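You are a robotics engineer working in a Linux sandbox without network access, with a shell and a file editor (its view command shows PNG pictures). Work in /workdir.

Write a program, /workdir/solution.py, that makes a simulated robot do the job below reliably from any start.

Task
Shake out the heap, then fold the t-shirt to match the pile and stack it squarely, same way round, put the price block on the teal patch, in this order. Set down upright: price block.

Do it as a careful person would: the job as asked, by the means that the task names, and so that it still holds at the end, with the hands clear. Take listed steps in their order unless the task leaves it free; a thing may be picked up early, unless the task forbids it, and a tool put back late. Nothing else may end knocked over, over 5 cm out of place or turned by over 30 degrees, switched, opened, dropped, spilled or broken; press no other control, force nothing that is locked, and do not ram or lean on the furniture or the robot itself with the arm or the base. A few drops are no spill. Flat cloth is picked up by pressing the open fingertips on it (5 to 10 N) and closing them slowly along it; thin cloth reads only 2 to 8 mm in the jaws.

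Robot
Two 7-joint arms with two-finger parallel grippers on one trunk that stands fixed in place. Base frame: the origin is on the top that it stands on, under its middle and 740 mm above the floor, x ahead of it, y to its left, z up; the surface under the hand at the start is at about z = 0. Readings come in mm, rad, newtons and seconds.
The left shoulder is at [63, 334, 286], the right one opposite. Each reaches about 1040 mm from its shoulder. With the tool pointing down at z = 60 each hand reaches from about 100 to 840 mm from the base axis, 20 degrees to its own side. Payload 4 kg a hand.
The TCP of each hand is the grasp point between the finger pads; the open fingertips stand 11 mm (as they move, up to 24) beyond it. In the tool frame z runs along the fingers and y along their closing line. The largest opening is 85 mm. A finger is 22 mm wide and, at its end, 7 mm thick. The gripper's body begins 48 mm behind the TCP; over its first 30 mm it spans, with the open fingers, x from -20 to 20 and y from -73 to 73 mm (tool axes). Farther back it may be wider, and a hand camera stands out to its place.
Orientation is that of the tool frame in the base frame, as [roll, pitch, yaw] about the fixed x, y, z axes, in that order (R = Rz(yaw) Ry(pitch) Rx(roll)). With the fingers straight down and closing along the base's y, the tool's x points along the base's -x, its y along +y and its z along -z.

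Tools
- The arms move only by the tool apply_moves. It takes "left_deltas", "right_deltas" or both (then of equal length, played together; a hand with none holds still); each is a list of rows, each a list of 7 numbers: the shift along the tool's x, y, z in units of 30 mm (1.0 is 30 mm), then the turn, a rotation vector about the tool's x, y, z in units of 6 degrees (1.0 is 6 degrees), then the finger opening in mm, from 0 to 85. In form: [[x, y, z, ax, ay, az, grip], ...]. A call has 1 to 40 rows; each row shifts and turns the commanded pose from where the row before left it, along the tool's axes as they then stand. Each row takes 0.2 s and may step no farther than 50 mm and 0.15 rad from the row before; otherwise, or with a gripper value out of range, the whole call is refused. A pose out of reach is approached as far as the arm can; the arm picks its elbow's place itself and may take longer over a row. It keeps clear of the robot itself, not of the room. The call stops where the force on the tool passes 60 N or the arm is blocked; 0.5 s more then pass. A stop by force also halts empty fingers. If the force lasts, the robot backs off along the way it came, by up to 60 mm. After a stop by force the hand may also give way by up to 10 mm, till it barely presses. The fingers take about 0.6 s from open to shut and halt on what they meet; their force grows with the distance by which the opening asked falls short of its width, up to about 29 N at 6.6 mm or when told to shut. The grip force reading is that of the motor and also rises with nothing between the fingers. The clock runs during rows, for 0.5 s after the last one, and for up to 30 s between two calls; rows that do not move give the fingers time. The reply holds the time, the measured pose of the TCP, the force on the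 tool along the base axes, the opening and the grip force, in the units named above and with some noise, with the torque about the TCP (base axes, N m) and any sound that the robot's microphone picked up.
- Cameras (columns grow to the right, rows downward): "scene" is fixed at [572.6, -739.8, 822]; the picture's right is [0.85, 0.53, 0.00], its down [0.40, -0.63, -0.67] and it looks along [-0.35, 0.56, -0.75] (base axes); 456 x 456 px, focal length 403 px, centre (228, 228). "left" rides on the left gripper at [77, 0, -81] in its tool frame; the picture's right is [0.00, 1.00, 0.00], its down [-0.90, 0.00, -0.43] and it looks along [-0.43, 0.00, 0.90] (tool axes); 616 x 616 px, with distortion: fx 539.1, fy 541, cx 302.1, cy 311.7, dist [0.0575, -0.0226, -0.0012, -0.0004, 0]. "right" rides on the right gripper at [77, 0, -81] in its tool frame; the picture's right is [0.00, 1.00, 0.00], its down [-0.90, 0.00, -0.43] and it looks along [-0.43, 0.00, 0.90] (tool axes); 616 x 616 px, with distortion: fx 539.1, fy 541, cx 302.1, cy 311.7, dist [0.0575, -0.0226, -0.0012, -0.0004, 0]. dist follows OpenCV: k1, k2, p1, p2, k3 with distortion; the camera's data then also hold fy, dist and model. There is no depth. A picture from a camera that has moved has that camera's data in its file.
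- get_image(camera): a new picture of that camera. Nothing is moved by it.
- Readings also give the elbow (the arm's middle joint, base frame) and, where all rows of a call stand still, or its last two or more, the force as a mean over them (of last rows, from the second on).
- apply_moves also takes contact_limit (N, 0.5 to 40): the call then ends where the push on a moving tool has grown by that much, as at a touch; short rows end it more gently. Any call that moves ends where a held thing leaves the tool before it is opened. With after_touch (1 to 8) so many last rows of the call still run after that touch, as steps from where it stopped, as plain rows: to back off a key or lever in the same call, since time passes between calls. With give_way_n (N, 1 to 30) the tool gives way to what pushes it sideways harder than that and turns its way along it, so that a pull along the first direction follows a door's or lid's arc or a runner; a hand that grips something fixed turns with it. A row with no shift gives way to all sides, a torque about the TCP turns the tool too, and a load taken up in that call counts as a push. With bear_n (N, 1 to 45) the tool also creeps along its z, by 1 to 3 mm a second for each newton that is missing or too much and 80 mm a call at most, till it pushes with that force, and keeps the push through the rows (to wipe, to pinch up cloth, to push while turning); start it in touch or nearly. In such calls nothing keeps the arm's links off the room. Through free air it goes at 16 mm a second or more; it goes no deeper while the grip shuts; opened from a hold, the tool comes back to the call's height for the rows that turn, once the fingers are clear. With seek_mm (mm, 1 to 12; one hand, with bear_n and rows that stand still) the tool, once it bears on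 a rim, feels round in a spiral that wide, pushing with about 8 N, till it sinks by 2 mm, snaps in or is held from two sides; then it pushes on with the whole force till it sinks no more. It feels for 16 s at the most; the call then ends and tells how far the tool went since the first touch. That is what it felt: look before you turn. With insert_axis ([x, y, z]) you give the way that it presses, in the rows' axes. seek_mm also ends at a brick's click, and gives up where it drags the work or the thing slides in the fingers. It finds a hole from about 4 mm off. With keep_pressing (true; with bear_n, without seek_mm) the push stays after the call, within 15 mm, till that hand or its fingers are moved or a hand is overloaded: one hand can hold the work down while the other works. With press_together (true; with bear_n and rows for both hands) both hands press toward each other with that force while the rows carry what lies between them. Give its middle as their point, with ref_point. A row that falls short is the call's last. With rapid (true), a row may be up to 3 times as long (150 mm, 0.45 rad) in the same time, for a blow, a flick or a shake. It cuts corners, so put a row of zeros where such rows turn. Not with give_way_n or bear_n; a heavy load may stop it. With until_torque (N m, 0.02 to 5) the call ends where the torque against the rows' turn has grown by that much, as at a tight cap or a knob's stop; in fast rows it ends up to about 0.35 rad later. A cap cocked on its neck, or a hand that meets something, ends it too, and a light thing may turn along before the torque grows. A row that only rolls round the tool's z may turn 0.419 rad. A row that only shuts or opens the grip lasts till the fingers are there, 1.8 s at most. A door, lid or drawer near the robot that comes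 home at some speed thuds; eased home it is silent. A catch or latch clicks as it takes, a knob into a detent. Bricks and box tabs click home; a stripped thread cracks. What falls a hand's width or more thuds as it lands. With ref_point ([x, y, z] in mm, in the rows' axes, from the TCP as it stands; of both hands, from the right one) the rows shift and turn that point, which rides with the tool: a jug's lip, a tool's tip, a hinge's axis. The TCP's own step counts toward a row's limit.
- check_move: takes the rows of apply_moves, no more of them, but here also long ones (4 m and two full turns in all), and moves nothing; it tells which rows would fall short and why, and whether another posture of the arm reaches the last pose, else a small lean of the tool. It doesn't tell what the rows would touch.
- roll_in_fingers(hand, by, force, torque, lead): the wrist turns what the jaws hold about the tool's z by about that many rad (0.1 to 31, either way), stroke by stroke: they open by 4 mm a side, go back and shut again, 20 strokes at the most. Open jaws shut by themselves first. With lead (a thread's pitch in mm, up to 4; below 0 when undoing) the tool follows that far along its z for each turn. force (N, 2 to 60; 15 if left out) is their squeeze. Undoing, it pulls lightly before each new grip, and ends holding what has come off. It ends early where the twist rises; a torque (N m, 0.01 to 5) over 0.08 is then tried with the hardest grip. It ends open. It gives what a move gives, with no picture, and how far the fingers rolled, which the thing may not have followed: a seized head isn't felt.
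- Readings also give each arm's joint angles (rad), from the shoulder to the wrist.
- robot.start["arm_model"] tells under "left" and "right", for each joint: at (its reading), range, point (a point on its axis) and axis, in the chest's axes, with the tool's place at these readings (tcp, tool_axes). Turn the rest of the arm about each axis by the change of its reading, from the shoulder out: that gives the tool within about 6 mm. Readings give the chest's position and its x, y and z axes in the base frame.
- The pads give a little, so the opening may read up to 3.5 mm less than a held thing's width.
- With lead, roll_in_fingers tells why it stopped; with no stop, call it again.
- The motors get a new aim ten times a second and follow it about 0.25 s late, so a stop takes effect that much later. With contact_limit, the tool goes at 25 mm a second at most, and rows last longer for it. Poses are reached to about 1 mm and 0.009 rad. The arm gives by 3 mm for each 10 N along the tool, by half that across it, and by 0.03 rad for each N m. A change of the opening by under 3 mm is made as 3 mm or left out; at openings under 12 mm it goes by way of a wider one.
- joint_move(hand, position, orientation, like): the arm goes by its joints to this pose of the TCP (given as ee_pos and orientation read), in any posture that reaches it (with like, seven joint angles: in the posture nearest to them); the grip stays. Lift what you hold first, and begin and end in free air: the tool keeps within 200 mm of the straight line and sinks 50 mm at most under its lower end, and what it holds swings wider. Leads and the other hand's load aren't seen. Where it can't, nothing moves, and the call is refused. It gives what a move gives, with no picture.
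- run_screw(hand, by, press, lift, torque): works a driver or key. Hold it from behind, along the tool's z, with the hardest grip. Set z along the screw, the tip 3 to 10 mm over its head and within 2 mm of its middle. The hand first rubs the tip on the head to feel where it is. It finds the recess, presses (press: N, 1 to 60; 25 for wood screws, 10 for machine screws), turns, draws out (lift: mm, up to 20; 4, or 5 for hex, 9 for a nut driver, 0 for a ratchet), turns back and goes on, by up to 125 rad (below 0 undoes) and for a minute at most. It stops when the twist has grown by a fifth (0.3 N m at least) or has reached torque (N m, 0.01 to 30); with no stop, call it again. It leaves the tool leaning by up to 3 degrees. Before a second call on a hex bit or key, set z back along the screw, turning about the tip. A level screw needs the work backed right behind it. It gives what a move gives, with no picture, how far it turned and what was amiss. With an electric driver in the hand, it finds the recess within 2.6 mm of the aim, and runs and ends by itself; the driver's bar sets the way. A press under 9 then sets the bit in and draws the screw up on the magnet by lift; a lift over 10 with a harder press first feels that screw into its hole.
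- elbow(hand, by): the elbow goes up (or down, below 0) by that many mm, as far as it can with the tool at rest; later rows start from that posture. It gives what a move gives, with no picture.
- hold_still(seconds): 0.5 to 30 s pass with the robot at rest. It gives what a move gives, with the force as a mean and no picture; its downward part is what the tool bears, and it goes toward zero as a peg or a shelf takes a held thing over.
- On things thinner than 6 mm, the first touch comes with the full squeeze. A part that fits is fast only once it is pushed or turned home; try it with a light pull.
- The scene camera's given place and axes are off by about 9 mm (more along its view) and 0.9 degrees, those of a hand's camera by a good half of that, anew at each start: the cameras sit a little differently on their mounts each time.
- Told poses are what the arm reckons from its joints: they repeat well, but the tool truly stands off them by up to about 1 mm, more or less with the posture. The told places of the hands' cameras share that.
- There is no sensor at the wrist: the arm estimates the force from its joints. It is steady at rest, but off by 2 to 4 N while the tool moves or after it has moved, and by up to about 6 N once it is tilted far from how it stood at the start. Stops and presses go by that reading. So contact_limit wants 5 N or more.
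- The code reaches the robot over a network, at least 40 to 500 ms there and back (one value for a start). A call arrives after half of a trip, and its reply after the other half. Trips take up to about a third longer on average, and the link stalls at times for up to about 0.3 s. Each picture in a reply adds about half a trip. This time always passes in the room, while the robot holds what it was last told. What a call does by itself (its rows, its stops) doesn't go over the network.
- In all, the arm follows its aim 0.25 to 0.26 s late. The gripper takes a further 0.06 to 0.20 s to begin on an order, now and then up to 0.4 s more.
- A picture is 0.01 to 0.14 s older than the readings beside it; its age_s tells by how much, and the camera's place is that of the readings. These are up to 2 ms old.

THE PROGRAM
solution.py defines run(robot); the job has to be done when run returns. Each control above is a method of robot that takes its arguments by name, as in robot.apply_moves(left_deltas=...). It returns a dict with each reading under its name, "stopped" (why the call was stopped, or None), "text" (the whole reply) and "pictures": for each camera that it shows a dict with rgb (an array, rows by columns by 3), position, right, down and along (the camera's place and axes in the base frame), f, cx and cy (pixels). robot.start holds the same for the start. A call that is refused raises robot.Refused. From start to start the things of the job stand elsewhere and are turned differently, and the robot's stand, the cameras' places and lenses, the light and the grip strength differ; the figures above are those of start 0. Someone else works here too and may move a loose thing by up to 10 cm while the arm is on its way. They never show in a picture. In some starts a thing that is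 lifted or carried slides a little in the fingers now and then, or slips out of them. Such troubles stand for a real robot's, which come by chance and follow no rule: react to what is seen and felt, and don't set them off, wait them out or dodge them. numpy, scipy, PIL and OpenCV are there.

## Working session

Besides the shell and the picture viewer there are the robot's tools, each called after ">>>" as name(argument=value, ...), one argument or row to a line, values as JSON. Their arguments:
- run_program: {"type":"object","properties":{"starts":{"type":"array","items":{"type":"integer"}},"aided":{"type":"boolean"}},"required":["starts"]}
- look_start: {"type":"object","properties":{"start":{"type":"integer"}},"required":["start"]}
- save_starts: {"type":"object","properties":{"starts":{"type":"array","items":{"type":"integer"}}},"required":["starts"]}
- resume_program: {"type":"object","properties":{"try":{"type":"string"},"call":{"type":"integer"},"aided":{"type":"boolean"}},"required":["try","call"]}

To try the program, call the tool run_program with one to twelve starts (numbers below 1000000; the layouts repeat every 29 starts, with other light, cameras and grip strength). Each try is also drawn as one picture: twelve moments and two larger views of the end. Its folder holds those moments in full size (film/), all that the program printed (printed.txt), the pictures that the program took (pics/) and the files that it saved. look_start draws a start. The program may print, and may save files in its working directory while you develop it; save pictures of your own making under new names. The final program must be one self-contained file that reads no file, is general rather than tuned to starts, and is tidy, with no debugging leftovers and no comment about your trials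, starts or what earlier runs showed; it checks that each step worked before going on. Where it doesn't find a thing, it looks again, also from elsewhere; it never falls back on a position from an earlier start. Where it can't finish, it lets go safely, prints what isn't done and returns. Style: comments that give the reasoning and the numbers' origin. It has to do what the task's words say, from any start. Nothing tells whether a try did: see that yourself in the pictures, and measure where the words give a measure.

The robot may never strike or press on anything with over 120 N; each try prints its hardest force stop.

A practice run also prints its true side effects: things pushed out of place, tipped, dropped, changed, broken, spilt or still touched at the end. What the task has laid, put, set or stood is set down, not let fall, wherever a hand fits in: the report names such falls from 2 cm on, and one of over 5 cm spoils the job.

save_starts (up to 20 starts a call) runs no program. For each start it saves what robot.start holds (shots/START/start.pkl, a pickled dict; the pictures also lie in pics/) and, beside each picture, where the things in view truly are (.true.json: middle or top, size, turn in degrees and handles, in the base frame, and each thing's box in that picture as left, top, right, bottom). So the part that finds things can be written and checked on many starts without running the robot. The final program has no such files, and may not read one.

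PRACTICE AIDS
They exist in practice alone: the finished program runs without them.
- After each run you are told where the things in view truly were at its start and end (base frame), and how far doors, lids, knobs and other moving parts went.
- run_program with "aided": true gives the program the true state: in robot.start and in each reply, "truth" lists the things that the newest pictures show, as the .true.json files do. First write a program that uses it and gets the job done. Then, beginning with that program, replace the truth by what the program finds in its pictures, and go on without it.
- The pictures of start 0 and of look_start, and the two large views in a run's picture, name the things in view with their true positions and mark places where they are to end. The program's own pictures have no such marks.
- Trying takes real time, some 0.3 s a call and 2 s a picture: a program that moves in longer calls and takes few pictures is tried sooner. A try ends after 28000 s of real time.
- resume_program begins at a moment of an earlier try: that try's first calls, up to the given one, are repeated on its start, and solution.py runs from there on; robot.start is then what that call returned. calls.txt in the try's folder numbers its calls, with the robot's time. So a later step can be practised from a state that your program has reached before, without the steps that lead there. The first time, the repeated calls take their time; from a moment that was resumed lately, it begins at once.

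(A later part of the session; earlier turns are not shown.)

```bash
cd /workdir; cat dev/p2_vision.py dev/p2b_things.py
```

```text
# ---------------------------------------------------------------------------
# Seeing
#
# Pictures are redrawn as maps of a level plane: rows run along x, columns along y.
# ---------------------------------------------------------------------------

CELL = 2.0
MAP_CORNER, MAP_SHAPE = np.array([-160.0, -1060.0]), (560, 860)
MAP_XY = MAP_CORNER + CELL * np.moveaxis(np.indices(MAP_SHAPE), 0, -1)


def project(picture, points):
    offset = np.asarray(points, float) - picture["position"]
    depth = np.maximum(offset @ picture["along"], 1e-3)
    x, y = offset @ picture["right"] / depth, offset @ picture["down"] / depth
    k1, k2, p1, p2, _ = picture.get("dist", (0, 0, 0, 0, 0))
    r2 = np.minimum(x * x + y * y, 1.2)  # the lens model only holds within the picture
    gain = 1 + k1 * r2 + k2 * r2 * r2
    x, y = (x * gain + 2 * p1 * x * y + p2 * (r2 + 2 * x * x),
            y * gain + p1 * (r2 + 2 * y * y) + 2 * p2 * x * y)
    return np.stack([picture["cx"] + picture["f"] * x,
                     picture["cy"] + picture.get("fy", picture["f"]) * y], -1)


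def disc(radius):
    size = 2 * int(round(radius / CELL)) + 1
    return cv2.getStructuringElement(cv2.MORPH_ELLIPSE, (size, size))


def morph(mask, operation, radius):
    return cv2.morphologyEx(mask.astype(np.uint8), operation, disc(radius)) > 0


def distance_to(mask):
    return np.minimum(cv2.distanceTransform((~mask).astype(np.uint8), cv2.DIST_L2, 5), 1000) * CELL


def grown(mask, radius):
    return distance_to(mask) <= radius


def blobs(mask, least_area):
    """The connected parts of at least that many square mm, the largest first."""
    count, labels, stats, _ = cv2.connectedComponentsWithStats(mask.astype(np.uint8))
    order = 1 + np.argsort(-stats[1:count, cv2.CC_STAT_AREA])
    return [labels == i for i in order if stats[i, cv2.CC_STAT_AREA] * CELL ** 2 >= least_area]


def area(mask):
    return np.count_nonzero(mask) * CELL ** 2


def middle(mask):
    return MAP_XY[mask].mean(0)


def outline(mask):
    contours, _ = cv2.findContours(mask.astype(np.uint8), cv2.RETR_EXTERNAL, cv2.CHAIN_APPROX_NONE)
    return MAP_CORNER + CELL * max(contours, key=len)[:, 0, ::-1]


def polygon(corners):
    mask = np.zeros(MAP_SHAPE, np.uint8)
    cv2.fillPoly(mask, [np.round((np.asarray(corners) - MAP_CORNER) / CELL)[:, ::-1].astype(np.int32)], 1)
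    return mask > 0


def value_at(layer, points):
    index = np.round((np.asarray(points) - MAP_CORNER) / CELL).astype(int)
    return layer[np.clip(index[..., 0], 0, MAP_SHAPE[0] - 1), np.clip(index[..., 1], 0, MAP_SHAPE[1] - 1)]


class View:
    """One picture as a map at a height, with its colours told apart.

    Colours are the logarithms of red/green and green/blue, less those of the grey table in the
    same camera, which takes out light and colour cast. In these terms the shirts are
    (0.15, 0.65), the floor (0.2, 0.22), the board (0.31, 0.25), the price block (0.27, 0.4),
    kraft card (0.2, 0.42) and teal (-0.64, 0)."""

    def __init__(self, picture, grey=None, height=4.0):
        self.picture, self.height = picture, height
        pixels = project(picture, np.dstack([MAP_XY, np.full(MAP_SHAPE, height)])).astype(np.float32)
        rgb = picture["rgb"].astype(np.float32)
        clear = np.ones(rgb.shape[:2], np.uint8)
        if "dist" in picture:  # the hand's own fingers are the dark parts low in the picture
            dark = rgb.max(2) < 0.55 * np.percentile(rgb[..., 1], 70)
            dark[:int(0.57 * len(dark))] = False
            dark = cv2.morphologyEx(dark.astype(np.uint8), cv2.MORPH_OPEN, np.ones((7, 7), np.uint8))
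            _, labels = cv2.connectedComponents(dark)
            for label in set(labels[-1]) - {0}:
                hull = cv2.convexHull(cv2.findNonZero((labels == label).astype(np.uint8)))
                cv2.fillPoly(clear, [hull], 0)
            clear = cv2.erode(clear, np.ones((9, 9), np.uint8))
        self.seen = cv2.remap(clear, pixels[..., 0], pixels[..., 1], cv2.INTER_NEAREST) > 0
        self.rgb = cv2.remap(cv2.GaussianBlur(rgb, (0, 0), 0.7), pixels[..., 0], pixels[..., 1], cv2.INTER_LINEAR)
        logs = np.log(self.rgb + 4)
        colour = logs[..., :2] - logs[..., 1:]
        self.light = logs[..., 1]
        self.grey = self._table_colour(colour) if grey is None else grey
        red, yellow = np.moveaxis(colour - self.grey, -1, 0)
        self.table = self.seen & (np.hypot(red, yellow) < 0.11) & (self.rgb[..., 1] > 55)
        self.yellow = self.seen & (yellow > 0.3) & (yellow - 1.5 * red > 0.23) & (red > -0.2)
        self.teal = self.seen & (red < -0.3) & (self.rgb[..., 1] > 45)
        self.orange = self.seen & ~self.yellow & (red > 0.13) & (yellow > 0.28)

    def _table_colour(self, colour):
        """The commonest pale colour within reach in front of the robot."""
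        near = self.seen & (MAP_XY[..., 0] > 110) & (MAP_XY[..., 0] < 520) & (np.abs(MAP_XY[..., 1] + 100) < 600)
        pale = colour[near & (np.abs(colour - 0.1) < 0.25).all(-1) & (self.rgb[..., 1] > 70)]
        if len(pale) < 500:
            raise Trouble("the table is not in the picture")
        grey = np.median(pale, 0)
        for radius in (0.2, 0.1, 0.06):
            close = np.linalg.norm(pale - grey, axis=1) < radius
            grey = np.median(pale[close], 0) if close.any() else grey
        return grey

    def whole(self, shape):
        """Whether no part of the shape is cut off by the picture's edge or a finger."""
        return area(grown(shape, 5) & ~self.seen) < 40

    def covered_by(self, corners, top):
        """The part of the map that a thing with this ground plan and height hides."""
        camera = self.picture["position"]
        raised = camera[:2] + (corners - camera[:2]) * (camera[2] - self.height) / (camera[2] - top)
        return polygon(cv2.convexHull(np.vstack([corners, raised]).astype(np.float32))[:, 0])

    def garments(self, leave_out=False):
        """Yellow things the size of a shirt, with their prints filled in."""
        cloth = morph(self.yellow & np.logical_not(leave_out), cv2.MORPH_OPEN, 2)
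        printed = self.teal & grown(cloth, 25)
        found = []
        for part in blobs(morph(cloth, cv2.MORPH_CLOSE, 2), 4000):
            hull = polygon(cv2.convexHull(outline(part).astype(np.float32))[:, 0])
            part = morph(part | (printed & hull), cv2.MORPH_CLOSE, 4)
            found.append(ndimage.binary_fill_holes(part))
        return found


def find_hem(shape, light):
    """The two hem corners if the hem lies out in the open: a straight edge of the body's width,
    with straight sides square to it. Its stitching tells it from a fold."""
    points = outline(shape)
    corners = cv2.approxPolyDP(points.astype(np.float32), 9, True)[:, 0]
    inside = cv2.distanceTransform(shape.astype(np.uint8), cv2.DIST_L2, 5) * CELL
    outside = cv2.distanceTransform((~shape).astype(np.uint8), cv2.DIST_L2, 5) * CELL
    off_edge = np.maximum(inside, outside) - CELL
    best = None
    for a, b in itertools.permutations(corners, 2):
        length, along = np.linalg.norm(b - a), unit(b - a)
        inward = left_of(along)
        if not 0.84 * BODY_WIDTH < length < 1.06 * BODY_WIDTH or (middle(shape) - a) @ inward < 70:
            continue
        hem = a + np.linspace(0.03, 0.97, 40)[:, None] * (b - a)
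        misfit = [value_at(off_edge, hem).max()]
        for corner in (a, b):
            misfit.append(min(value_at(off_edge, corner + np.linspace(10, 110, 12)[:, None]
                                       * heading(bearing(inward) + skew)).max() for skew in range(-15, 16, 5)))
        if misfit[0] > 16 or max(misfit[1:]) > 12:
            continue
        cost = sum(misfit) + 0.1 * abs(length - BODY_WIDTH) - 250 * stitching(inside, light, hem, inward)
        if best is None or cost < best[0]:
            best = cost, a, b
    return None if best is None else (best[1].astype(float), best[2].astype(float))


def stitching(inside, light, edge, inward):
    """How much darker than its surroundings the darkest line 10 to 24 mm within an edge is."""
    patch = edge[4:-4, None] + np.arange(-12.0, 50, CELL)[None, :, None] * inward
    patch = np.repeat(patch, 5, 0) + np.tile(np.arange(-2, 3)[:, None, None] * CELL * left_of(inward), (len(patch), 1, 1))
    depth, shade = value_at(inside, patch), value_at(light, patch)
    profile = np.array([np.median(shade[np.abs(depth - d) <= 1]) if (np.abs(depth - d) <= 1).any() else np.nan
                        for d in range(6, 32, 2)])
    return float(np.nan_to_num(np.nanmedian(profile) - np.nanmin(profile[2:10])))


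def tip_of(shape, direction_score, inset=16.0):
    """Where to pinch the end of the cloth that scores highest, and the line across it."""
    points = outline(shape)
    end = points[np.argmax(direction_score(points))]
    distance = np.linalg.norm(MAP_XY - end, axis=-1)
    outward = unit(end - middle(shape & (distance < 60)))
    near = shape & (distance < 1.7 * inset)
    return middle(near), left_of(outward)


def rectangle(shape):
    """Middle, direction of the long side, length and width."""
    centre, (a, b), angle = cv2.minAreaRect(outline(shape).astype(np.float32))
    return np.array(centre), heading(angle if a >= b else angle + 90), max(a, b), min(a, b)


def box(centre, along, length, width):
    return np.array([centre + i * length / 2 * along + j * width / 2 * left_of(along)
                     for i, j in ((1, 1), (-1, 1), (-1, -1), (1, -1))])


def find_pile(view):
    """Middle, direction from the collar to the fold, length and width of the top shirt."""
    for shape in view.garments():
        centre, along, length, width = rectangle(shape)
        printed = shape & view.teal
        if (view.whole(shape) and 190 < length < 265 and 150 < width < 215
                and area(shape) > 0.87 * length * width and area(printed) > 1000):
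            # The chest print lies in the half away from the collar.
            return centre, along * np.sign((middle(printed) - centre) @ along), length, width
    return None


def find_patch(view):
    """Middle and long direction of the one teal thing that is a plain rectangle."""
    for shape in blobs(morph(view.teal, cv2.MORPH_OPEN, 2), 2500):
        _, along, length, width = rectangle(shape)
        if view.whole(shape) and 65 < length < 95 and 40 < width < 62 and area(shape) > 0.88 * length * width:
            return middle(shape), along
    return None


def find_block(view):
    """Middle and long direction of the block's top, 50 x 26 mm; from aside a flank shows too."""
    for shape in blobs(morph(view.orange, cv2.MORPH_OPEN, 4), 800):
        centre, along, length, width = rectangle(shape)
        around = grown(shape, 10) & ~shape
        if (view.whole(shape) and 42 < length < 72 and 19 < width < 46
                and area(shape) > 0.75 * length * width and area(around & view.yellow) < 0.5 * area(around)):
            return centre, along
    return None


def remounted(picture, error):
    """The picture with its camera shifted and turned, in its own axes, by the mount's error."""
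    axes = np.column_stack([picture[name] for name in ("right", "down", "along")])
    right, down, along = (axes @ Rotation.from_rotvec(np.radians(error[3:])).as_matrix()).T
    return {**picture, "position": picture["position"] + axes @ error[:3],
            "right": right, "down": down, "along": along}


def mount_error(sightings, height):
    """The error that makes all sightings of one point agree, given (picture, apparent place)."""
    def misfit(error):
        places = []
        for picture, place in sightings:
            true, ray = remounted(picture, error), np.array([*place, height]) - picture["position"]
            ray = sum(true[name] * (ray @ picture[name]) for name in ("right", "down", "along"))
            places.append((true["position"] + ray * (height - true["position"][2]) / ray[2])[:2])
        # A sighting is good to about 1 mm; mounts are off by about 6 mm and half a degree.
        return np.r_[(places - np.mean(places, 0)).ravel(), error[:3] / 6, error[3:] / 0.5]

    return optimize.least_squares(misfit, np.zeros(6), loss="soft_l1", f_scale=2).x


def furthest(shape, direction, among=lambda points: True):
    """The point of the outline that lies furthest in a direction."""
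    points = outline(shape)
    return points[np.argmax(np.where(among(points), points @ direction, -np.inf))]


class Body:
    """The spread shirt's own axes: up from the middle of the hem, and across to the left."""

    def __init__(self, shape, a, b):
        self.shape, self.width = shape, 0.0
        self.origin, self.up = (a + b) / 2, unit(left_of(b - a))
        for _ in range(2):  # the hem's corners may be curled, so go by the straight sides
            up, across = self.own(outline(shape)).T
            side, hem = (up > 50) & (up < 220) & (np.abs(across) > 100), (up < 50) & (np.abs(across) < 110)
            if min((side & (across > 0)).sum(), (side & (across < 0)).sum(), hem.sum()) < 30:
                break
            slope, left, right = np.linalg.lstsq(np.c_[up, across > 0, across < 0][side], across[side], rcond=None)[0]
            self.origin, self.width = self.place(np.median(up[hem]), (left + right) / 2), left - right
            self.up = unit(self.up + slope * left_of(self.up))
        up, across = self.own(outline(shape)).T
        self.length = up[np.abs(across) < 100].max(initial=0)
        self.collar = self._collar()

    def _collar(self):
        """How far across the collar lies: the hull bridges its dip from one neck point to the other."""
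        hull = self.own(cv2.convexHull(outline(self.shape).astype(np.float32))[:, 0])
        hull = hull[hull[:, 0] > self.length - 30]
        spans = [(a, b) for a, b in zip(hull, np.roll(hull, 1, 0)) if 75 < abs(a[1] - b[1]) < 130]
        if not spans:
            return None
        a, b = max(spans, key=lambda span: span[0][0] + span[1][0])
        return (a[1] + b[1]) / 2

    def own(self, points):
        return (points - self.origin) @ np.array([self.up, left_of(self.up)]).T

    def place(self, up, across):
        return self.origin + up * self.up + across * left_of(self.up)

    def corner(self, shape, side):
        """The hem's corner on the left (1) or right (-1)."""
        return furthest(shape, side * left_of(self.up) - self.up, lambda points: self.own(points)[:, 0] < 130)

    def is_whole(self):
        return (0.8 < self.width / BODY_WIDTH < 1.1 and self.length > 0.87 * BODY_LENGTH
                and area(self.shape) > 0.75 * BODY_WIDTH * BODY_LENGTH)

    def lies_open(self):
        return (self.up[0] > 0.97 and self.width > 0.96 * BODY_WIDTH and self.length > 0.98 * BODY_LENGTH
                and area(self.shape) > 0.93 * BODY_WIDTH * BODY_LENGTH)
```

```bash
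cd /workdir; cat dev/p3_job.py
```

```text
# ---------------------------------------------------------------------------
# The job
# ---------------------------------------------------------------------------

PILE_TOP, BOARD_TOP, BLOCK_TOP = 46.0, 6.0, 34.0
PINCH_OPENING, PINCH_FORCE = 36.0, 7.0
CLEAR = 125.0  # a TCP this high keeps the fingertips above the heap, the pile and the block
# Where the left camera looks for a thing that is not where it was first sought.
LOOKOUTS = [(350, 80), (450, -50), (450, 230), (250, 250), (250, -50), (250, 420)]
# The same for the loose shirt, as steps ahead of the pile and to its left.
SHIRT_LOOKOUTS = [(-50, -620), (50, -380), (150, -650), (-200, -620), (-150, -300), (100, -150)]


class Job:
    def __init__(self, robot):
        self.robot, self.arms = robot, Arms(robot)
        self.grey, self.mount = {}, {hand: np.zeros(6) for hand in HANDS}
        self.pile = self.spot = self.edge = self.shirt_at = None

    # ----- looking

    def rest(self, hand):
        """Where a hand waits: the left one ahead of its shoulder, the right one beyond the work."""
        forward = self.arms.forward
        if hand == "left":
            return np.array([*(SHOULDER[hand][:2] + 370 * forward), 330, 150 + bearing(forward), 0, 0])
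        place = SHOULDER[hand][:2] + 370 * forward if self.spot is None else self.spot + [230, -330]
        return np.array([*place, 330, 150, 0, 0])

    def travel(self, goals, opening=85.0):
        """Move empty hands through free air: together if they can, else one after the other."""
        arms = self.arms
        arms.to({h: shifted(arms.end[h], z=CLEAR - arms.end[h][2]) for h in goals if arms.end[h][2] < CLEAR - 10})
        try:
            arms.to(goals, opening).play()
        except Trouble:
            for hand, pose in goals.items():
                try:
                    arms.to({hand: pose}, opening).play()
                except Trouble:
                    arms.swing(hand, pose)
        arms.raise_elbows()

    def look(self, hand, target, distance=620.0, height=4.0, yaw=None):
        """Look down at the target, with the other hand out of the way."""
        yaw = {"left": 130.0, "right": 165.0}[hand] if yaw is None else yaw
        aside = self.arms.within_reach(OTHER[hand], self.rest(OTHER[hand]))
        self.travel({OTHER[hand]: aside,
                     hand: self.arms.view_pose(hand, np.array([*target, height]), distance, yaw, aside)})
        return self.snap(hand, height)

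    def snap(self, hand, height):
        picture = self.robot.get_image(camera=hand)["pictures"][hand]
        view = View(remounted(picture, self.mount[hand]), self.grey.get(hand), height)
        self.grey.setdefault(hand, view.grey)
        return view

    def seek(self, finder, what, height, first, distance):
        for target in [first] + LOOKOUTS:
            try:
                found = finder(self.look("left", target, distance, height))
            except Trouble:
                continue
            if found is not None:
                return found
        raise Trouble(f"the {what} is not to be seen")

    def loose_cloth(self, view):
        centre, along, length, width = self.pile
        return view.garments(view.covered_by(box(centre, along, length + 26, width + 26), PILE_TOP + 4))

    def find_shirt(self, distance=660.0):
        """The loose shirt's shape, from a picture that shows all of it if there is such a one."""
        centre, along = self.pile[:2]
        targets = [self.shirt_at] + [centre + a * along + b * left_of(along) for a, b in SHIRT_LOOKOUTS]
        best, closer_looks = None, 0
        while targets:
            target = targets.pop(0)
            try:
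                view = self.look("right", target + [0.09 * distance, 0], distance)  # the picture ends sooner ahead
            except Trouble:
                continue
            shapes = self.loose_cloth(view)
            if shapes:
                best, cells = (shapes[0], view), MAP_XY[shapes[0]]
                self.shirt_at = (cells.min(0) + cells.max(0)) / 2
                off_aim = np.linalg.norm(self.shirt_at - target)
                if off_aim < (130 if view.whole(shapes[0]) else 25) or closer_looks == 2:
                    break
                targets, closer_looks = [self.shirt_at], closer_looks + 1
        if best is None:
            raise Trouble("the shirt is not to be seen")
        self.view = best[1]
        return best

    # ----- getting to know the table

    def survey(self):
        """The arms start in all sorts of postures, and the pile tells how the table stands."""
        arms = self.arms
        arms.swing("left", arms.view_pose("left", np.array([*LOOKOUTS[0], 0]), 620, 130, arms.pose["right"]))
        pile = find_pile(self.snap("left", PILE_TOP))
        if pile is not None:
            arms.forward = pile[1]
        arms.swing("right", self.rest("right"))
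        patch, _ = self.seek(find_patch, "teal patch", BOARD_TOP, LOOKOUTS[0] if pile is None else pile[0], 620)
        self.calibrate("left", patch)
        self.pile = self.seek(find_pile, "pile", PILE_TOP, patch - 130 * arms.forward, 480)
        arms.forward = self.pile[1]
        self.calibrate("right", patch)
        self.choose_spot()

    def calibrate(self, hand, patch):
        """Sight the patch from near and far, from two sides and in several parts of the picture."""
        sightings = []
        for yaw, distance, aside in ((110, 560, 150), (110, 560, -150), (110, 300, 0),
                                     (230, 300, 0), (230, 560, -150), (230, 560, 150)):
            try:
                view = self.look(hand, patch + aside * heading(yaw + 90), distance, BOARD_TOP, yaw)
            except Trouble:
                continue
            found = find_patch(view)
            if found:
                sightings.append((view.picture, found[0]))
        if len(sightings) >= 3:
            self.mount[hand] = mount_error(sightings, BOARD_TOP)

    def choose_spot(self):
        """Find where the spread shirt fits, its hem toward the robot and near to both arms."""
        free, seen = np.zeros(MAP_SHAPE, bool), np.zeros(MAP_SHAPE, bool)
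        centre, along, length, width = self.pile
        for step in (250, 560):
            self.shirt_at = centre + 50 * along - step * left_of(along)
            view = self.look("right", self.shirt_at, 660)
            free, seen = free | view.table, seen | view.seen
            for shape in self.loose_cloth(view)[:1]:
                free, self.shirt_at = free | grown(shape, 8), middle(shape)
        free = morph(free, cv2.MORPH_CLOSE, 6)
        # Lying on the board or the pile is worse than overhanging the table's edge.
        near_pile = grown(polygon(box(centre, along, length, width)), 125)
        total = cv2.integral(np.where(free, 0, np.where(seen, 1, 0.2)) * np.where(near_pile, 4, 1)) * CELL ** 2
        best = None
        for x, y in itertools.product(range(136, 400, 4), range(-560, -40, 4)):
            corners = np.array([[x - 10, y - 270], [x + BODY_LENGTH - 10, y + 270]])
            (i0, j0), (i1, j1) = ((corners - MAP_CORNER) / CELL).astype(int)
            cost = (total[i1, j1] - total[i0, j1] - total[i1, j0] + total[i0, j0]) / 100 + 0.4 * (abs(x - 230) - y)
            if best is None or cost < best[0]:
                best = cost, np.array([x, y], float)
        self.spot = best[1]
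        ahead, lanes = self.spot[0] + np.arange(200.0, 500, CELL), self.spot[1] + np.arange(-150.0, 151, 30)
        self.edge = ahead[0] + CELL * np.median(value_at(free, np.stack(np.meshgrid(ahead, lanes), -1)).sum(1))

    # ----- handling cloth

    def pinch(self, grips, strictness=0.25, height=0.0, opening=PINCH_OPENING):
        """Press the open fingertips on the cloth and close them slowly along it.
        A grip is a point and the line along which to close, which matters little at a tip."""
        arms = self.arms
        poses = best_together({hand: arms.pinch_poses(hand, np.array([*point, height]), closing, strictness)
                               for hand, (point, closing) in grips.items()})
        aside = {hand: self.rest(hand) for hand in HANDS if hand not in grips}
        above = {hand: shifted(pose, z=CLEAR - TIP) for hand, pose in poses.items()}
        self.travel({**aside, **dict(sorted(above.items(), reverse=True))}, opening)
        arms.to(above, opening, exact=True)
        arms.to({h: shifted(pose, z=4) for h, pose in poses.items()}, step=30, exact=True).play()
        arms.fingers(poses, *np.linspace(opening, 0, int(round(opening / 12)) + 1), 0)
        arms.play(guarded=True, bear_n=PINCH_FORCE)
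        self.check_hold(poses)

    def check_hold(self, hands):
        for hand in hands:
            if self.arms.width(hand) < 0.8:
                raise Trouble(f"the {hand} hand holds no cloth")

    def held_at(self, hand):
        pose = self.arms.end[hand]
        return pose[:3] + TIP * pointing(pose[4:])

    def carry(self, points, z, step=48.0, twist=0.0):
        """Queue a move that brings each hand's fingertips to its point, at this height.
        Two hands turn with the line between them."""
        arms, both = self.arms, len(points) == 2
        start = {hand: self.held_at(hand) for hand in points}
        way = {hand: np.array([*point, z]) - start[hand] for hand, point in points.items()}
        legs = int(max(np.linalg.norm(leg) for leg in way.values()) // (3 * step)) + 1
        for leg in range(1, legs + 1):
            tips, turn = {hand: start[hand] + way[hand] * leg / legs for hand in points}, 0.0
            if both:
                turn = bearing(tips["left"] - tips["right"]) - bearing(self.held_at("left") - self.held_at("right"))
            yaws = {hand: np.clip(arms.end[hand][3] + (turn + 180) % 360 - 180 + twist / legs * (1 if hand == 'left' else -1), 55, 290) for hand in points}
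            leans = LEANS[(LEANS % 6 == 0).all(1)] if both else LEANS
            choices = {hand: arms.tip_poses(hand, tips[hand], yaws[hand], leans, 150) for hand in points}
            try:
                arms.to(best_together(choices), step=step, exact=both)
            except Trouble:  # the arms come closer on the way than at its end
                arms.to(best_together(choices, 50), step=step, exact=both)

    def release(self, hands, wipe=None):
        """Let go and lift the hands. Given a way to wipe, the fingers first lay the pinched edge flat;
        they then stay narrow, as opening would poke a finger into the hem."""
        arms = self.arms
        if wipe is not None:
            arms.fingers(hands, 14, 14, 14)
            self.carry({hand: self.held_at(hand)[:2] + wipe for hand in hands},
                       min(self.held_at(hand)[2] for hand in hands), 12)
            arms.play(guarded=True)  # next to an arm's foot the wipe may have to end early
        if wipe is None or min(arms.grip[hand] for hand in hands) < 14:
            arms.fingers(hands, 15, PINCH_OPENING, PINCH_OPENING)
        arms.to({hand: shifted(arms.end[hand], z=30) for hand in hands}, step=15, exact=True)
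        self.carry({hand: self.held_at(hand)[:2] for hand in hands}, max(self.held_at(hand)[2] for hand in hands) + 70)
        arms.play()

    def shake(self, hands):
        """Toward the robot and back, since the arms are near the end of their reach."""
        arms = self.arms
        rest = {hand: arms.end[hand] for hand in hands}
        for swing in (-80, 0) * 3:
            arms.to({hand: shifted(pose, x=swing) for hand, pose in rest.items()}, step=140, turn=20, exact=True)
        arms.play(guarded=True, rapid=True)
        self.check_hold(hands)

    def let_go(self):
        """Lay whatever is still held on the bare table, open the hands and lift them."""
        arms = self.arms
        arms.forget()
        holding = [hand for hand in HANDS if arms.grip[hand] == 0 and arms.width(hand) >= 0.8]
        for hand in set(HANDS) - set(holding):
            if arms.pose[hand][2] < CLEAR or arms.grip[hand] == 0:
                self.release([hand])
        if holding and max(self.held_at(hand)[2] for hand in holding) > 30:
            self.travel({hand: self.rest(hand) for hand in HANDS if hand not in holding})
            places = np.array([self.held_at(hand) for hand in holding])
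            lanes = places[:, 1] - places[:, 1].mean() + self.spot[1] + 100 * (holding == ["left"])
            z = max(places[:, 2].max(), 330)
            self.carry({hand: place[:2] for hand, place in zip(holding, places)}, z)
            for ahead, z in ((290, z), (60, 8)):
                self.carry({hand: np.array([self.spot[0] + ahead, y]) for hand, y in zip(holding, lanes)}, z)
            self.shirt_at = self.spot + [200, 0]
        if holding:
            self.release(holding)

    # ----- shaking out

    def shake_out(self):
        """Bring the shirt to lie open, face down, with its hem toward the robot.

        Hung from one tip, the shirt's lowest point is the tip diagonally opposite. Held by these two
        and drawn over the table, it shows a third. Held by two neighbouring tips it shows the hem,
        and by the hem's corners it is spread out."""
        held, misses = [], 0
        for _ in range(16):
            shape, view = self.find_shirt()
            body = self.find_body(shape, view, held)
            misses = misses + 1 if body is None else 0
            if body is not None:
                face_up = area(shape & view.teal) > 600
                if body.lies_open() and not face_up:
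                    return body
                held = self.spread_body(body, face_up)
            elif not held or misses > 6:
                held, misses = self.hang_from(self.heap_tip()), 1
            else:
                held = self.spread(*self.next_tips(shape, held, crosswise=misses % 2 == 1))
        raise Trouble("the shirt would not lie open")

    @staticmethod
    def find_body(shape, view, held):
        hem = find_hem(shape, view.light)
        if hem is not None and Body(shape, *hem).width < 1.1 * BODY_WIDTH:
            return Body(shape, *hem)
        if len(held) == 2 and abs(np.linalg.norm(held[0] - held[1]) - 0.87 * BODY_WIDTH) < 45:
            body = Body(shape, *held)  # a rolled hem is hard to see, but the hands have just laid it
            return body if body.is_whole() else None
        return None

    def spread_body(self, body, face_up):
        """Take the hem's corners so that the shirt comes to lie face down."""
        shape = body.shape
        # With the hem far and the shoulders flopped over the print, one can only try.
        face_up = face_up or (body.up[0] < -0.5 and not body.is_whole())
        sides = (-1, 1) if face_up else (1, -1)
        grips = [(body.corner(shape, side) + 10 * body.up - 17 * side * left_of(body.up), body.up) for side in sides]
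        if grips[0][0][1] > grips[1][0][1] - 120:
            return self.spread(*grips, hem=True)
        # The arms would cross. Held by one side first, the shirt comes to lie sideways.
        outward = sides[1] * left_of(body.up)
        sleeve = tip_of(shape, lambda p: np.where(body.own(p)[:, 0] > 200, p @ (outward + 0.3 * body.up), -np.inf))
        return self.spread(grips[1], sleeve)

    def heap_tip(self):
        """The tip that stands out most, on the side toward the pile. Raised folds seem to shift
        between two views, and so drop out of what the views have in common."""
        toward = unit(self.pile[0] - self.shirt_at)
        aside = self.look("right", self.shirt_at + 130 * toward, 660)
        shape, _ = self.find_shirt(480)
        for other in self.loose_cloth(aside)[:1]:
            common = blobs(shape & (other | ~aside.seen), 0.7 * area(shape))
            shape = common[0] if common else shape
        off_core = np.minimum(distance_to(morph(shape, cv2.MORPH_OPEN, 45)), 200)
        return tip_of(shape, lambda p: value_at(off_core, p) + 0.8 * p @ toward)

    @staticmethod
    def next_tips(shape, held, crosswise):
        """The grips for the left and the right hand, given the one or two points last held."""
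        left = tip_of(shape, lambda p: p[:, 1] - 0.5 * np.abs(p[:, 0] - held[0][0]))
        if len(held) == 1:
            return left, tip_of(shape, lambda p: np.linalg.norm(p - held[0], axis=1))
        right = tip_of(shape, lambda p: -p[:, 1] - 0.5 * np.abs(p[:, 0] - held[1][0]))
        x, y = (held[0] + held[1]) / 2
        far_left, far_right = (tip_of(shape, lambda p: p[:, 0] + side * 0.6 * p[:, 1]) for side in (1, -1))
        if not crosswise and min(far_left[0][0], far_right[0][0]) > x + 180 and far_left[0][1] - far_right[0][1] > 190:
            return far_left, far_right
        far = tip_of(shape, lambda p: p[:, 0] + 0.35 * np.abs(p[:, 1] - y))
        if far[0][1] < y:
            return (left, far) if crosswise else (far, right)
        return (far, right) if crosswise else (left, far)

    def hang_from(self, grip):
        """Shake the shirt by one tip and lay it out to the left, that tip first."""
        self.pinch({"right": grip})
        end = self.spot + [190, 220]
        start = end - [0, 560]
        self.carry({"right": 0.7 * grip[0] + 0.3 * start}, 180)
        self.carry({"right": start + [40, 0]}, 520)
        self.arms.play()
        self.shake(["right"])
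        for back, z in ((330, 240), (120, 60), (0, 5)):
            self.carry({"right": end - [0, back]}, z)
        self.release(["right"])
        self.shirt_at = self.spot + [190, 0]
        return [end]

    def spread(self, left, right, hem=False):
        """Shake the shirt between both hands and draw it over the table's edge toward the robot,
        which smooths it."""
        self.pinch({"left": left, "right": right}, 0.8 if hem else 0.25)
        centre, half = (left[0] + right[0]) / 2, (left[0] - right[0]) / 2
        half *= 1 - (1 if hem else 6) / np.linalg.norm(half)  # pinches across a tip take up some cloth
        self.carry({"left": centre + half, "right": centre - half}, 100)

        def line(x):
            return {hand: np.array([x, self.spot[1] + side * np.linalg.norm(half)]) for hand, side in zip(HANDS, (1, -1))}

        x = self.spot[0] + 26
        far = min(self.edge, x + 470)
        self.carry(line(far - 100), 435)
        self.arms.play()
        self.shake(HANDS)
        if far == self.edge:
            way = (far + 60, 425), (far + 60, 110), (far - 60, 40), (x + 50, 25), (x, 5)
        else:
            way = (far - 10, 430), (far - 230, 150), (x + 60, 35), (x, 5)
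        for ahead, z in way:
            self.carry(line(ahead), z)
        self.release(HANDS, np.array([-38.0, 0]) if hem else None)
        self.shirt_at = self.spot + [210, 0]
        return list(line(x).values())
```

```bash
cd /workdir; cat dev/p4_fold.py dev/p5_run.py dev/e10.py dev/tail_log.py dev/ids.py dev/tail_dev.py
```

```text
    # ----- folding

    def turn_over(self, grips, targets, landing, wipe=0.0, strictness=0.8):
        """Carry the gripped edge over to its targets. A fold rolls on at the lightest pull but never
        back, so the path stays under the 45 degree slope that ends at the target."""
        self.pinch(grips, strictness)
        ways = {hand: targets[hand] - grips[hand][0] for hand in grips}
        far = min(np.linalg.norm(way) for way in ways.values())
        top = (0.8 * far - 20) / 1.7
        for done, z in ((top, landing + 10 + 0.9 * top), (far - 12, landing + 2), (far, landing)):
            self.carry({hand: grips[hand][0] + done / far * ways[hand] for hand in grips}, z, 32)
        self.release(grips, wipe * unit(sum(ways.values())) if wipe else None)

    def brush_out(self, body, side):
        """Rake a sleeve that has flopped onto the back outward, just above the flat cloth."""
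        arms, z = self.arms, 7.5
        pose = best_together({"right": arms.pinch_poses("right", np.array([*body.place(295, side * 105), z]), body.up, 0.8)})
        self.travel({"left": self.rest("left"), "right": shifted(pose["right"], z=CLEAR - TIP)}, PINCH_OPENING)
        arms.to({"right": shifted(pose["right"], z=40)}).to(pose, step=20)
        for across, z in ((205, z), (250, z + 8), (260, 100)):
            self.carry({"right": body.place(295, side * across)}, z, 25)
        arms.play()

    @staticmethod
    def flopped(body, view, side):
        """Whether a sleeve lies doubled back on top: it is short, and its cuff casts shadows."""
        up, across = np.moveaxis(body.own(MAP_XY), -1, 0)
        sleeve = body.shape & (up > 240) & (side * across > 150) & (distance_to(~body.shape) > 7)
        shade = view.light[sleeve]
        return (side * across[body.shape]).max() < 222 and len(shade) > 0 and np.median(shade) - np.percentile(shade, 3) > 0.17

    def fold_sleeve(self, body, side):
        shape, outward, opt = body.shape, side * left_of(body.up), self.opt
        end = furthest(shape, outward + 0.15 * body.up, lambda p: body.own(p)[:, 0] > 230)
        point = middle(shape & (np.linalg.norm(MAP_XY - (end - 18 * outward), axis=-1) < 26))
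        point += outward * ((end - point) @ outward - 11)
        up, across = body.own(point)
        target = body.place(up + opt["shift"], side * (self.pile[3] + 6 + opt["slack"]) - across)
        self.turn_over({"right": (point, outward)}, {"right": target}, *((12, 20) if side == 1 else opt["land"]))

    def fold_corner(self, body, shape, side, line):
        outward = side * left_of(body.up)
        point = furthest(shape, outward - 0.5 * body.up, lambda p: body.own(p)[:, 0] < 130) - 11 * outward + 22 * body.up
        excess = side * (body.own(point)[1] - line) + 11
        if excess > 10:
            self.turn_over({"right": (point, outward)}, {"right": point - (1.6 * excess + 10) * outward}, 14)

    def fold_sides(self, body):
        """Fold each side onto the back by its sleeve, to the pile's width."""
        for _ in range(2):
            flopped = [side for side in (1, -1) if self.flopped(body, self.view, side)]
            for side in flopped:
                self.brush_out(body, side)
            if flopped:
                body = Body(self.find_shirt()[0], body.place(0, 100), body.place(0, -100))
        for side in (1, -1):
            self.fold_sleeve(body, side)
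        shape, _ = self.find_shirt()
        print('sleeves', [I(self.edges(body,shape,u,u+30)) for u in (20,200,340)])
        for side in (1, -1):
            self.fold_corner(body, shape, side, side * self.opt["hem"])
        return body, self.find_shirt()[0]

    @staticmethod
    def edges(body, shape, low, high):
        """How far across the left and the right edge lie, between two heights of the body."""
        up, across = body.own(outline(shape)).T
        across = across[(up > low) & (up < high)]
        left, right = across > across.mean() + 40, across < across.mean() - 40
        if not (left.any() and right.any()):
            raise Trouble("the folded shirt has lost its shape")
        return np.percentile(across[left], 75), np.percentile(across[right], 25)

    def near_grips(self, body, shape, inset, closing):
        """Grips near the two corners at the robot's end."""
        up, across = body.own(outline(shape)).T
        left, right = self.edges(body, shape, up.min() + 30, up.min() + 60)
        centre, half = (left + right) / 2, max((left - right) / 2 - 19, 62)
        grips = {}
        for hand, lane in zip(HANDS, (centre + half, centre - half)):
            edge = up[np.abs(across - lane) < 8]
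            if not len(edge):
                raise Trouble("the folded shirt has lost its shape")
            grips[hand] = body.place(edge.min() + inset, lane), closing
        return grips

    def fold_across(self, body, shape):
        grips = self.near_grips(body, shape, 22, left_of(body.up))
        centre = np.mean(self.edges(body, shape, 300, 370))
        half = np.linalg.norm(grips["left"][0] - grips["right"][0]) / 2
        targets = {hand: body.place(self.opt["top"], centre + side * half) for hand, side in zip(HANDS, (1, -1))}
        self.turn_over(grips, targets, 18, strictness=0.5)
        return self.find_shirt()[0]

    def stack(self, body, shape):
        inset, opening = self.opt["grip"]
        grips = self.near_grips(body, shape, inset, body.up)
        self.pinch(grips, 0.8, 14, opening)
        self.lay_on_pile(grips, body.up, body.up, self.opt["twist"][0])

    def restack(self, half):
        centre, along, length, _ = self.pile
        grips = {hand: (centre + (length / 2 - 20) * along + side * half * left_of(along), along) for hand, side in zip(HANDS, (1, -1))}
        self.pinch(grips, 0.8, PILE_TOP + 14, 50)
        self.lay_on_pile(grips, along, -along, self.opt["twist"][1])

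    def lay_on_pile(self, grips, forward, trailing, twist):
        start = (grips["left"][0] + grips["right"][0]) / 2
        self.half = half = np.linalg.norm(grips["left"][0] - start)
        centre, along, length, _ = self.pile
        hanging, z = 220, self.held_at("left")[2]

        def line(place, forward):
            return {hand: place + side * (half + self.opt["taut"]) * left_of(forward) for hand, side in zip(HANDS, (1, -1))}

        high = PILE_TOP + hanging + 45
        self.carry(line(start + 0.4 * hanging * trailing, forward), z + 0.65 * hanging, 32, twist)
        self.carry(line(start + 0.7 * hanging * trailing, forward), high, 32)
        last = centre + (length / 2 - 6) * along
        first = last - (hanging + 15) * along
        self.carry(line(first, along), high)
        self.arms.fingers(HANDS, 0, 0, 0, 0, 0).play()
        self.check_hold(HANDS)
        self.carry(line(first, along), PILE_TOP + hanging + 12, 25)
        self.carry(line(last - 110 * along, along), PILE_TOP + 115, 25)
        self.carry(line(last - 20 * along, along), PILE_TOP + 32, 25, -twist)
        self.carry(line(last, along), PILE_TOP + 18, 25)
        self.release(HANDS)
    # ----- the price block

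    def set_block(self):
        patch = self.seek(find_patch, "teal patch", BOARD_TOP, self.pile[0] + 120 * self.pile[1], 420)
        near = patch[0] + 150 * left_of(self.pile[1])
        for _ in range(6):
            near, along = self.seek(find_block, "price block", BLOCK_TOP, near, 480)
            yaw = (bearing(along) - 10) % 180 + 100
            block = find_block(self.look("left", near, 270, BLOCK_TOP, yaw))
            if block is None:
                continue
            # The patch is 12 mm wider than the block on each side.
            if np.linalg.norm(block[0] - patch[0]) < 7 and abs(block[1] @ patch[1]) > 0.98:
                return
            try:
                self.move_block(block, patch)
                near = patch[0]
            except Trouble:
                self.arms.fingers(["left"], 72, 72, 72).play()
        raise Trouble("the price block is not on the teal patch")

    def move_block(self, block, patch):
        """Take the block by its ends and carry it just clear of the board, where a slip does no harm."""
        arms = self.arms
        yaw = (bearing(block[1]) - 10) % 180 + 100
        turn = (bearing(patch[1]) - bearing(block[1]) + 90) % 180 - 90
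        height = BLOCK_TOP - 3  # the fingertips then end 10 mm above the table

        def at(place, z, yaw, tilt):
            return np.array([*place, z, yaw, *(tilt * heading(yaw))])

        # The tool keeps one tilt throughout, so that the block stays upright.
        def cost(tilt):
            ends = at(block[0], height, yaw, tilt), at(patch[0], height, yaw + turn, tilt)
            return 5 * sum(arms.strain("left", end[:3], end[3], end[4:]) for end in ends) + abs(tilt)

        tilt = min(range(-30, 31, 2), key=cost)
        arms.to({"left": at(block[0], BLOCK_TOP + 30, yaw, tilt)}, 72).play()
        arms.to({"left": at(block[0], height, yaw, tilt)}, step=5).play(guarded=True, contact_limit=8)
        if arms.pose["left"][2] > height + 5:
            raise Trouble("the fingers met something")
        arms.fingers(["left"], 56, 48, 40, 40).play()
        if not 44 < arms.width("left") < 54:
            raise Trouble("the block is not in the fingers")
        # Round the pile: first out to the patch's distance, then sideways.
        corner = block[0] + self.pile[1] * max(0, (patch[0] - block[0]) @ self.pile[1])
        for place, heading_then in ((block[0], yaw), (corner, yaw), (patch[0], yaw + turn)):
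            arms.to({"left": at(place, height + BOARD_TOP + 10, heading_then, tilt)}, step=25)
        arms.play()
        arms.to({"left": at(patch[0], height - 1, yaw + turn, tilt)}, step=1.5).play(guarded=True, contact_limit=6)
        arms.fingers(["left"], 50, 60, 72, 72).to({"left": shifted(arms.end["left"], z=70)}, step=25).play()

K='shift slack land hem top grip twist taut'.split()
A,E=(14,50),(18,60)
P,Q=(14,0),(24,20)
VAR={0:(0,0,P,80,405,A,(0,25),0), 2:(-12,0,Q,72,405,E,(25,0),3), 3:(0,-14,Q,80,390,A,(-25,0),3), 4:(-12,-14,P,72,390,A,(-25,0),0),
     5:(0,-14,P,72,405,E,(25,-25),0), 7:(-12,0,Q,80,390,A,(-25,25),0), 8:(0,0,Q,72,390,E,(0,25),3), 11:(-12,-14,P,80,405,A,(25,0),3),
     1:(0,-14,Q,72,405,A,(0,-25),3), 12:(0,0,P,72,390,A,(25,0),0), 21:(-12,0,P,80,390,E,(0,-25),0), 24:(-12,-14,Q,80,405,E,(0,25),0)}
class DevJob2(DevJob):
    def check_hold(s,hands):
        import sys
        if sys._getframe(1).f_code.co_name=='lay_on_pile': s.scene('hanging')
        super().check_hold(hands)
    def shake(s,hands): Job.shake(s,hands)
def run(robot):
    r=Proxy(robot); job=DevJob2(r); job.limit=2400
    v=VAR.get(start_id(robot),VAR[0]); job.opt=dict(zip(K,v))
    try:
        job.survey(); _pk.dump(job.state(),open('state.pkl','wb'))
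        log('   == pile',I(job.pile[0]),round(bearing(job.pile[1]),1),I(job.pile[2:]),'spot',I(job.spot),'edge',job.edge)
        for _ in range(3):
            try:
                body=job.shake_out(); break
            except Trouble as e:
                log('   == TROUBLE',e); print('trouble',r.n,e); job.let_go()
        else: return
        print('open',r.n,I([body.width,body.length]))
        job.limit=4500
        body,shape=job.fold_sides(body); print('sides at',r.n,[I(job.edges(body,shape,u,u+30)) for u in (20,200,340)])
        shape=job.fold_across(body,shape)
        job.stack(body,shape)
        job.top('top'); job.scene('end'); job.restack(job.half); job.top('top2'); job.scene('end2')
    except (Exception,Late) as e:
        print('ended',r.n,repr(e)); log(_tb.format_exc())


# ======================= development only =======================
import time as _time, os as _os
_T0 = _time.time()
def log(*a):
    with open('log.txt', 'a') as f: print(*a, file=f)
def I(v): return [int(round(float(x))) for x in v]
class Proxy:
    def __init__(s, r):
        s.r, s.start, s.Refused, s.n, s.truth, s.pics = r, r.start, r.Refused, 0, r.start.get('truth'), 0
    def thing(s, name):
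        return [t for t in s.truth or [] if name in t['name']]
    def __getattr__(s, name):
        def call(**kw):
            import sys
            who = [f.f_code.co_name for f in (sys._getframe(k) for k in range(1, 6) if k < len(__import__('inspect').stack(0)))
                   if f.f_code.co_name not in ('_call', 'play')][:2]
            rep = getattr(s.r, name)(**kw)
            if name != 'check_move': s.n += 1
            n = len(kw.get('left_deltas') or kw.get('right_deltas') or [])
            o = {k: v for k, v in kw.items() if 'deltas' not in k and k not in ('position','orientation','like')}
            parts = []
            if 'left_ee_pos' in rep:
                for h in HANDS:
                    if h + '_deltas' in kw or name != 'apply_moves':
                        a = Arms.__new__(Arms); a.pose = {}; a._take(rep)
                        parts.append(f"{h[0].upper()}{I(a.pose[h])} f{I(rep[h + '_force'])} w={rep[h + '_gripper_width']} e{int(rep[h + '_elbow'][2])}")
            extra = [l[:160] for l in rep.get('text', '').split('\n') if l and ':' not in l[:26] and 'allow a turn' not in l and not l.startswith('stopped') and l != 'taken' and 'so far' not in l]
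            log(f"#{s.n} [{_time.time() - _T0:4.0f}s t={rep.get('time')}] {'<'.join(who)} {n or name} {o or ''} {(rep.get('stopped') or '')[:90]}", *parts, *extra)
            if rep.get('truth'):
                s.truth = rep['truth']
                for t in s.truth:
                    if 'neck' in t and name == 'get_image':
                        log('      ', [I(c) for c in t['own_corners']], 'neck', I(t['neck']), 'open', t['lies_open'], 'top', t['top_z'])
            return rep
        return call
START_IDS={6548: 0, 6557: 1, 12410: 2, 2969: 3, 19029: 4, 22059: 5, 10903: 6, 18113: 7, 5290: 8, 7777: 9, 18175: 10, 17243: 11, 9825: 12, 8211: 13, 17864: 14, 18105: 15, 19127: 16, 12620: 17, 18434: 18, 29537: 19, 6327: 20, 12553: 21, 19005: 22, 5915: 23, 13118: 24, 17156: 25, 26249: 26, 18277: 27, 6938: 28, 3152: 29, 12238: 30, 9508: 31, 18901: 32, 18174: 33, 19129: 34, 7892: 35, 18600: 36, 19013: 37, 9146: 38, 19527: 39}
def start_id(robot): return START_IDS.get(int(round(robot.start["pictures"]["scene"]["position"].sum()*10)),-1)

import traceback as _tb, pickle as _pk
def crop(view,centre,half,marks=(),shape=None,scale=1.5):
    im=np.clip(view.rgb,0,255).astype(np.uint8)[...,::-1]
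    i,j=((np.array(centre)-MAP_CORNER)/CELL).astype(int); h=int(half/CELL)
    im=np.pad(im,((h,h),(h,h),(0,0)))[i:i+2*h,j:j+2*h]; im=cv2.resize(im,None,fx=scale,fy=scale,interpolation=cv2.INTER_CUBIC)
    px=lambda p:tuple(int(v) for v in (((np.array(p[:2])-MAP_CORNER)/CELL-[i-h,j-h]+.5)*scale)[::-1])
    for p,d in marks:
        cv2.line(im,px(p-18*d),px(p+18*d),(0,0,255),1,cv2.LINE_AA); cv2.circle(im,px(p),2,(0,0,255),-1)
    return im[::-1,::-1].copy()
class Late(BaseException): pass
class DevJob(Job):
    k=0; last=None; limit=5000; opt={}
    def save(s,tag,marks=()):
        view,c,k=s.last; cv2.imwrite(f'v{k:02d}.png',crop(view,c,330,marks))
    def find_shirt(s,*a,**k):
        shape,view=super().find_shirt(*a,**k)
        s.k+=1; s.last=view,s.shirt_at.copy(),s.k; s.save('')
        _pk.dump((view.picture,view.grey,np.packbits(shape)),open(f'v{s.k:02d}.pkl','wb'))
        log(f'   == v{s.k:02d} area {area(shape):.0f} at {I(s.shirt_at)} whole {view.whole(shape)}'); s.marks=[]
        if _time.time()-_T0>s.limit: raise Late()
        return shape,view
    def pinch(s,grips,*a,**k):
        s.marks=getattr(s,'marks',[])+list(grips.values())
        if s.last: s.save('',s.marks)
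        log('   == pinch',{h:(I(p),I([bearing(d)])) for h,(p,d) in grips.items()})
        return super().pinch(grips,*a,**k)
    def scene(s,tag):
        p=s.robot.get_image(camera='scene')['pictures']['scene']
        cv2.imwrite(f's{s.robot.n:03d}_{tag}.png',p['rgb'][...,::-1])
    def shake(s,hands):
        super().shake(hands); s.scene('shaken')
    def state(s):
        return {k:getattr(s,k) for k in ('grey','mount','pile','spot','edge','shirt_at')}
    def top(s,tag):
        v=s.look('left',s.pile[0],480,60.); cv2.imwrite(tag+'.png',crop(v,s.pile[0],200,scale=2.5))
        _pk.dump((v.picture,v.grey),open(tag+'.pkl','wb'))
        v=s.look('right',s.pile[0],480,60.); _pk.dump((v.picture,v.grey),open(tag+'r.pkl','wb'))
```

```bash
cd /workdir; ls runs | grep 015; cat dev/sheet.py dev/mont.py dev/zoom.py; for s in 0 3 4 8 21; do ls runs/015_start$s | tr '\n' ' ' | sed 's/v[0-9]*.pkl//g'; echo; done; python3 dev/mont.py 5 380 runs/015_start{0,3,4,8,21}/top.png runs/015_start{0,3,4,8,21}/top2.png
```

```text
015_start0
015_start1
015_start11
015_start12
015_start2
015_start21
015_start24
015_start3
015_start4
015_start5
015_start7
015_start8
import sys,glob,cv2,numpy as np
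# sheet.py RUN SIZE COLS start[:from-to]...
run,size,cols=sys.argv[1],int(sys.argv[2]),int(sys.argv[3]); rows=[]
for a in sys.argv[4:]:
    s,_,rg=a.partition(':'); fs=sorted(glob.glob(f'/workdir/runs/{run}_start{s}/v[0-9]*.png'))+sorted(glob.glob(f'/workdir/runs/{run}_start{s}/top*.png'))
    if rg: lo,hi=[int(x) if x else None for x in rg.split(',')]; fs=fs[lo:hi]
    ims=[]
    for f in fs:
        im=cv2.resize(cv2.imread(f),(size,size),interpolation=cv2.INTER_AREA); cv2.putText(im,s+' '+f.split('/')[-1][:-4],(3,13),0,0.45,(255,0,0),1,cv2.LINE_AA); ims.append(im)
    while len(ims)%cols: ims.append(np.zeros((size,size,3),np.uint8))
    rows+=[np.hstack(ims[i:i+cols]) for i in range(0,len(ims),cols)]
cv2.imwrite('/workdir/tmp/m.png',np.vstack(rows))
import sys,cv2,numpy as np,os
def mont(files,out,cols=3,size=600):
    ims=[]
    for f in files:
        im=cv2.imread(f); s=size/max(im.shape[:2]); im=cv2.resize(im,None,fx=s,fy=s,interpolation=cv2.INTER_AREA if s<1 else cv2.INTER_CUBIC)
        cv2.putText(im,'/'.join(f.split('/')[1:2]+[os.path.basename(f)[:-4]]),(4,14),0,0.45,(0,0,255),1,cv2.LINE_AA); ims.append(im)
    H=max(i.shape[0] for i in ims); W=max(i.shape[1] for i in ims); cols=min(cols,len(ims))
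    M=np.zeros((H*((len(ims)+cols-1)//cols),W*cols,3),np.uint8)
    for k,i in enumerate(ims): M[H*(k//cols):H*(k//cols)+i.shape[0],W*(k%cols):W*(k%cols)+i.shape[1]]=i
    cv2.imwrite(out,M)
if __name__=='__main__': mont(sys.argv[3:],'/workdir/tmp/m.png',int(sys.argv[1]),int(sys.argv[2]))
exec(open('/workdir/dev/off.py').read())
import pickle
# zoom.py COLS HALF SCALE run/start/k ...
ims=[]
for a in sys.argv[4:]:
    run,s,k=a.split('/'); d=f'/workdir/runs/{run}_start{s}/'
    t=pickle.load(open(d+(f'v{int(k):02d}' if k.isdigit() else k)+'.pkl','rb')); v=View(t[0],t[1],4. if k.isdigit() else 60.)
    if len(t)>2: sh=np.unpackbits(t[2])[:MAP_SHAPE[0]*MAP_SHAPE[1]].reshape(MAP_SHAPE)>0; c=MAP_XY[sh]; c=(c.min(0)+c.max(0))/2
    else: c=pickle.load(open(d+'state.pkl','rb'))['pile'][0]
    h=int(sys.argv[2]); sc=float(sys.argv[3]); im=crop(v,c,h,scale=sc)
    for g in range(-200,201,50):
        p=int((h+g)/CELL*sc); cv2.line(im,(p,0),(p,6),(255,0,0)); cv2.line(im,(0,p),(6,p),(255,0,0)); cv2.line(im,(p,im.shape[0]-7),(p,im.shape[0]),(255,0,0))
    ims.append(label(im,a))
sheet(ims,int(sys.argv[1]))
calls.txt film film.png log.txt pics printed.txt s122_hanging.png s129_end.png s134_hanging.png s140_end2.png solution.py state.pkl top.pkl top.png top2.pkl top2.png top2r.pkl topr.pkl  v01.png  v02.png  v03.png  v04.png  v05.png  v06.png  v07.png  v08.png  v09.png  v10.png 
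calls.txt film film.png log.txt pics printed.txt s116_hanging.png s122_end.png s127_hanging.png s133_end2.png solution.py state.pkl top.pkl top.png top2.pkl top2.png top2r.pkl topr.pkl  v01.png  v02.png  v03.png  v04.png  v05.png  v06.png  v07.png  v08.png  v09.png  v10.png 
calls.txt film film.png log.txt pics printed.txt s106_hanging.png s112_end.png s117_hanging.png s124_end2.png solution.py state.pkl top.pkl top.png top2.pkl top2.png top2r.pkl topr.pkl  v01.png  v02.png  v03.png  v04.png  v05.png  v06.png  v07.png  v08.png  v09.png 
calls.txt film film.png log.txt pics printed.txt s115_hanging.png s121_end.png s126_hanging.png s132_end2.png solution.py state.pkl top.pkl top.png top2.pkl top2.png top2r.pkl topr.pkl  v01.png  v02.png  v03.png  v04.png  v05.png  v06.png  v07.png  v08.png  v09.png  v10.png 
calls.txt film film.png log.txt pics printed.txt s119_hanging.png s126_end.png s131_hanging.png s137_end2.png solution.py state.pkl top.pkl top.png top2.pkl top2.png top2r.pkl topr.pkl  v01.png  v02.png  v03.png  v04.png  v05.png  v06.png  v07.png  v08.png  v09.png  v10.png 
```

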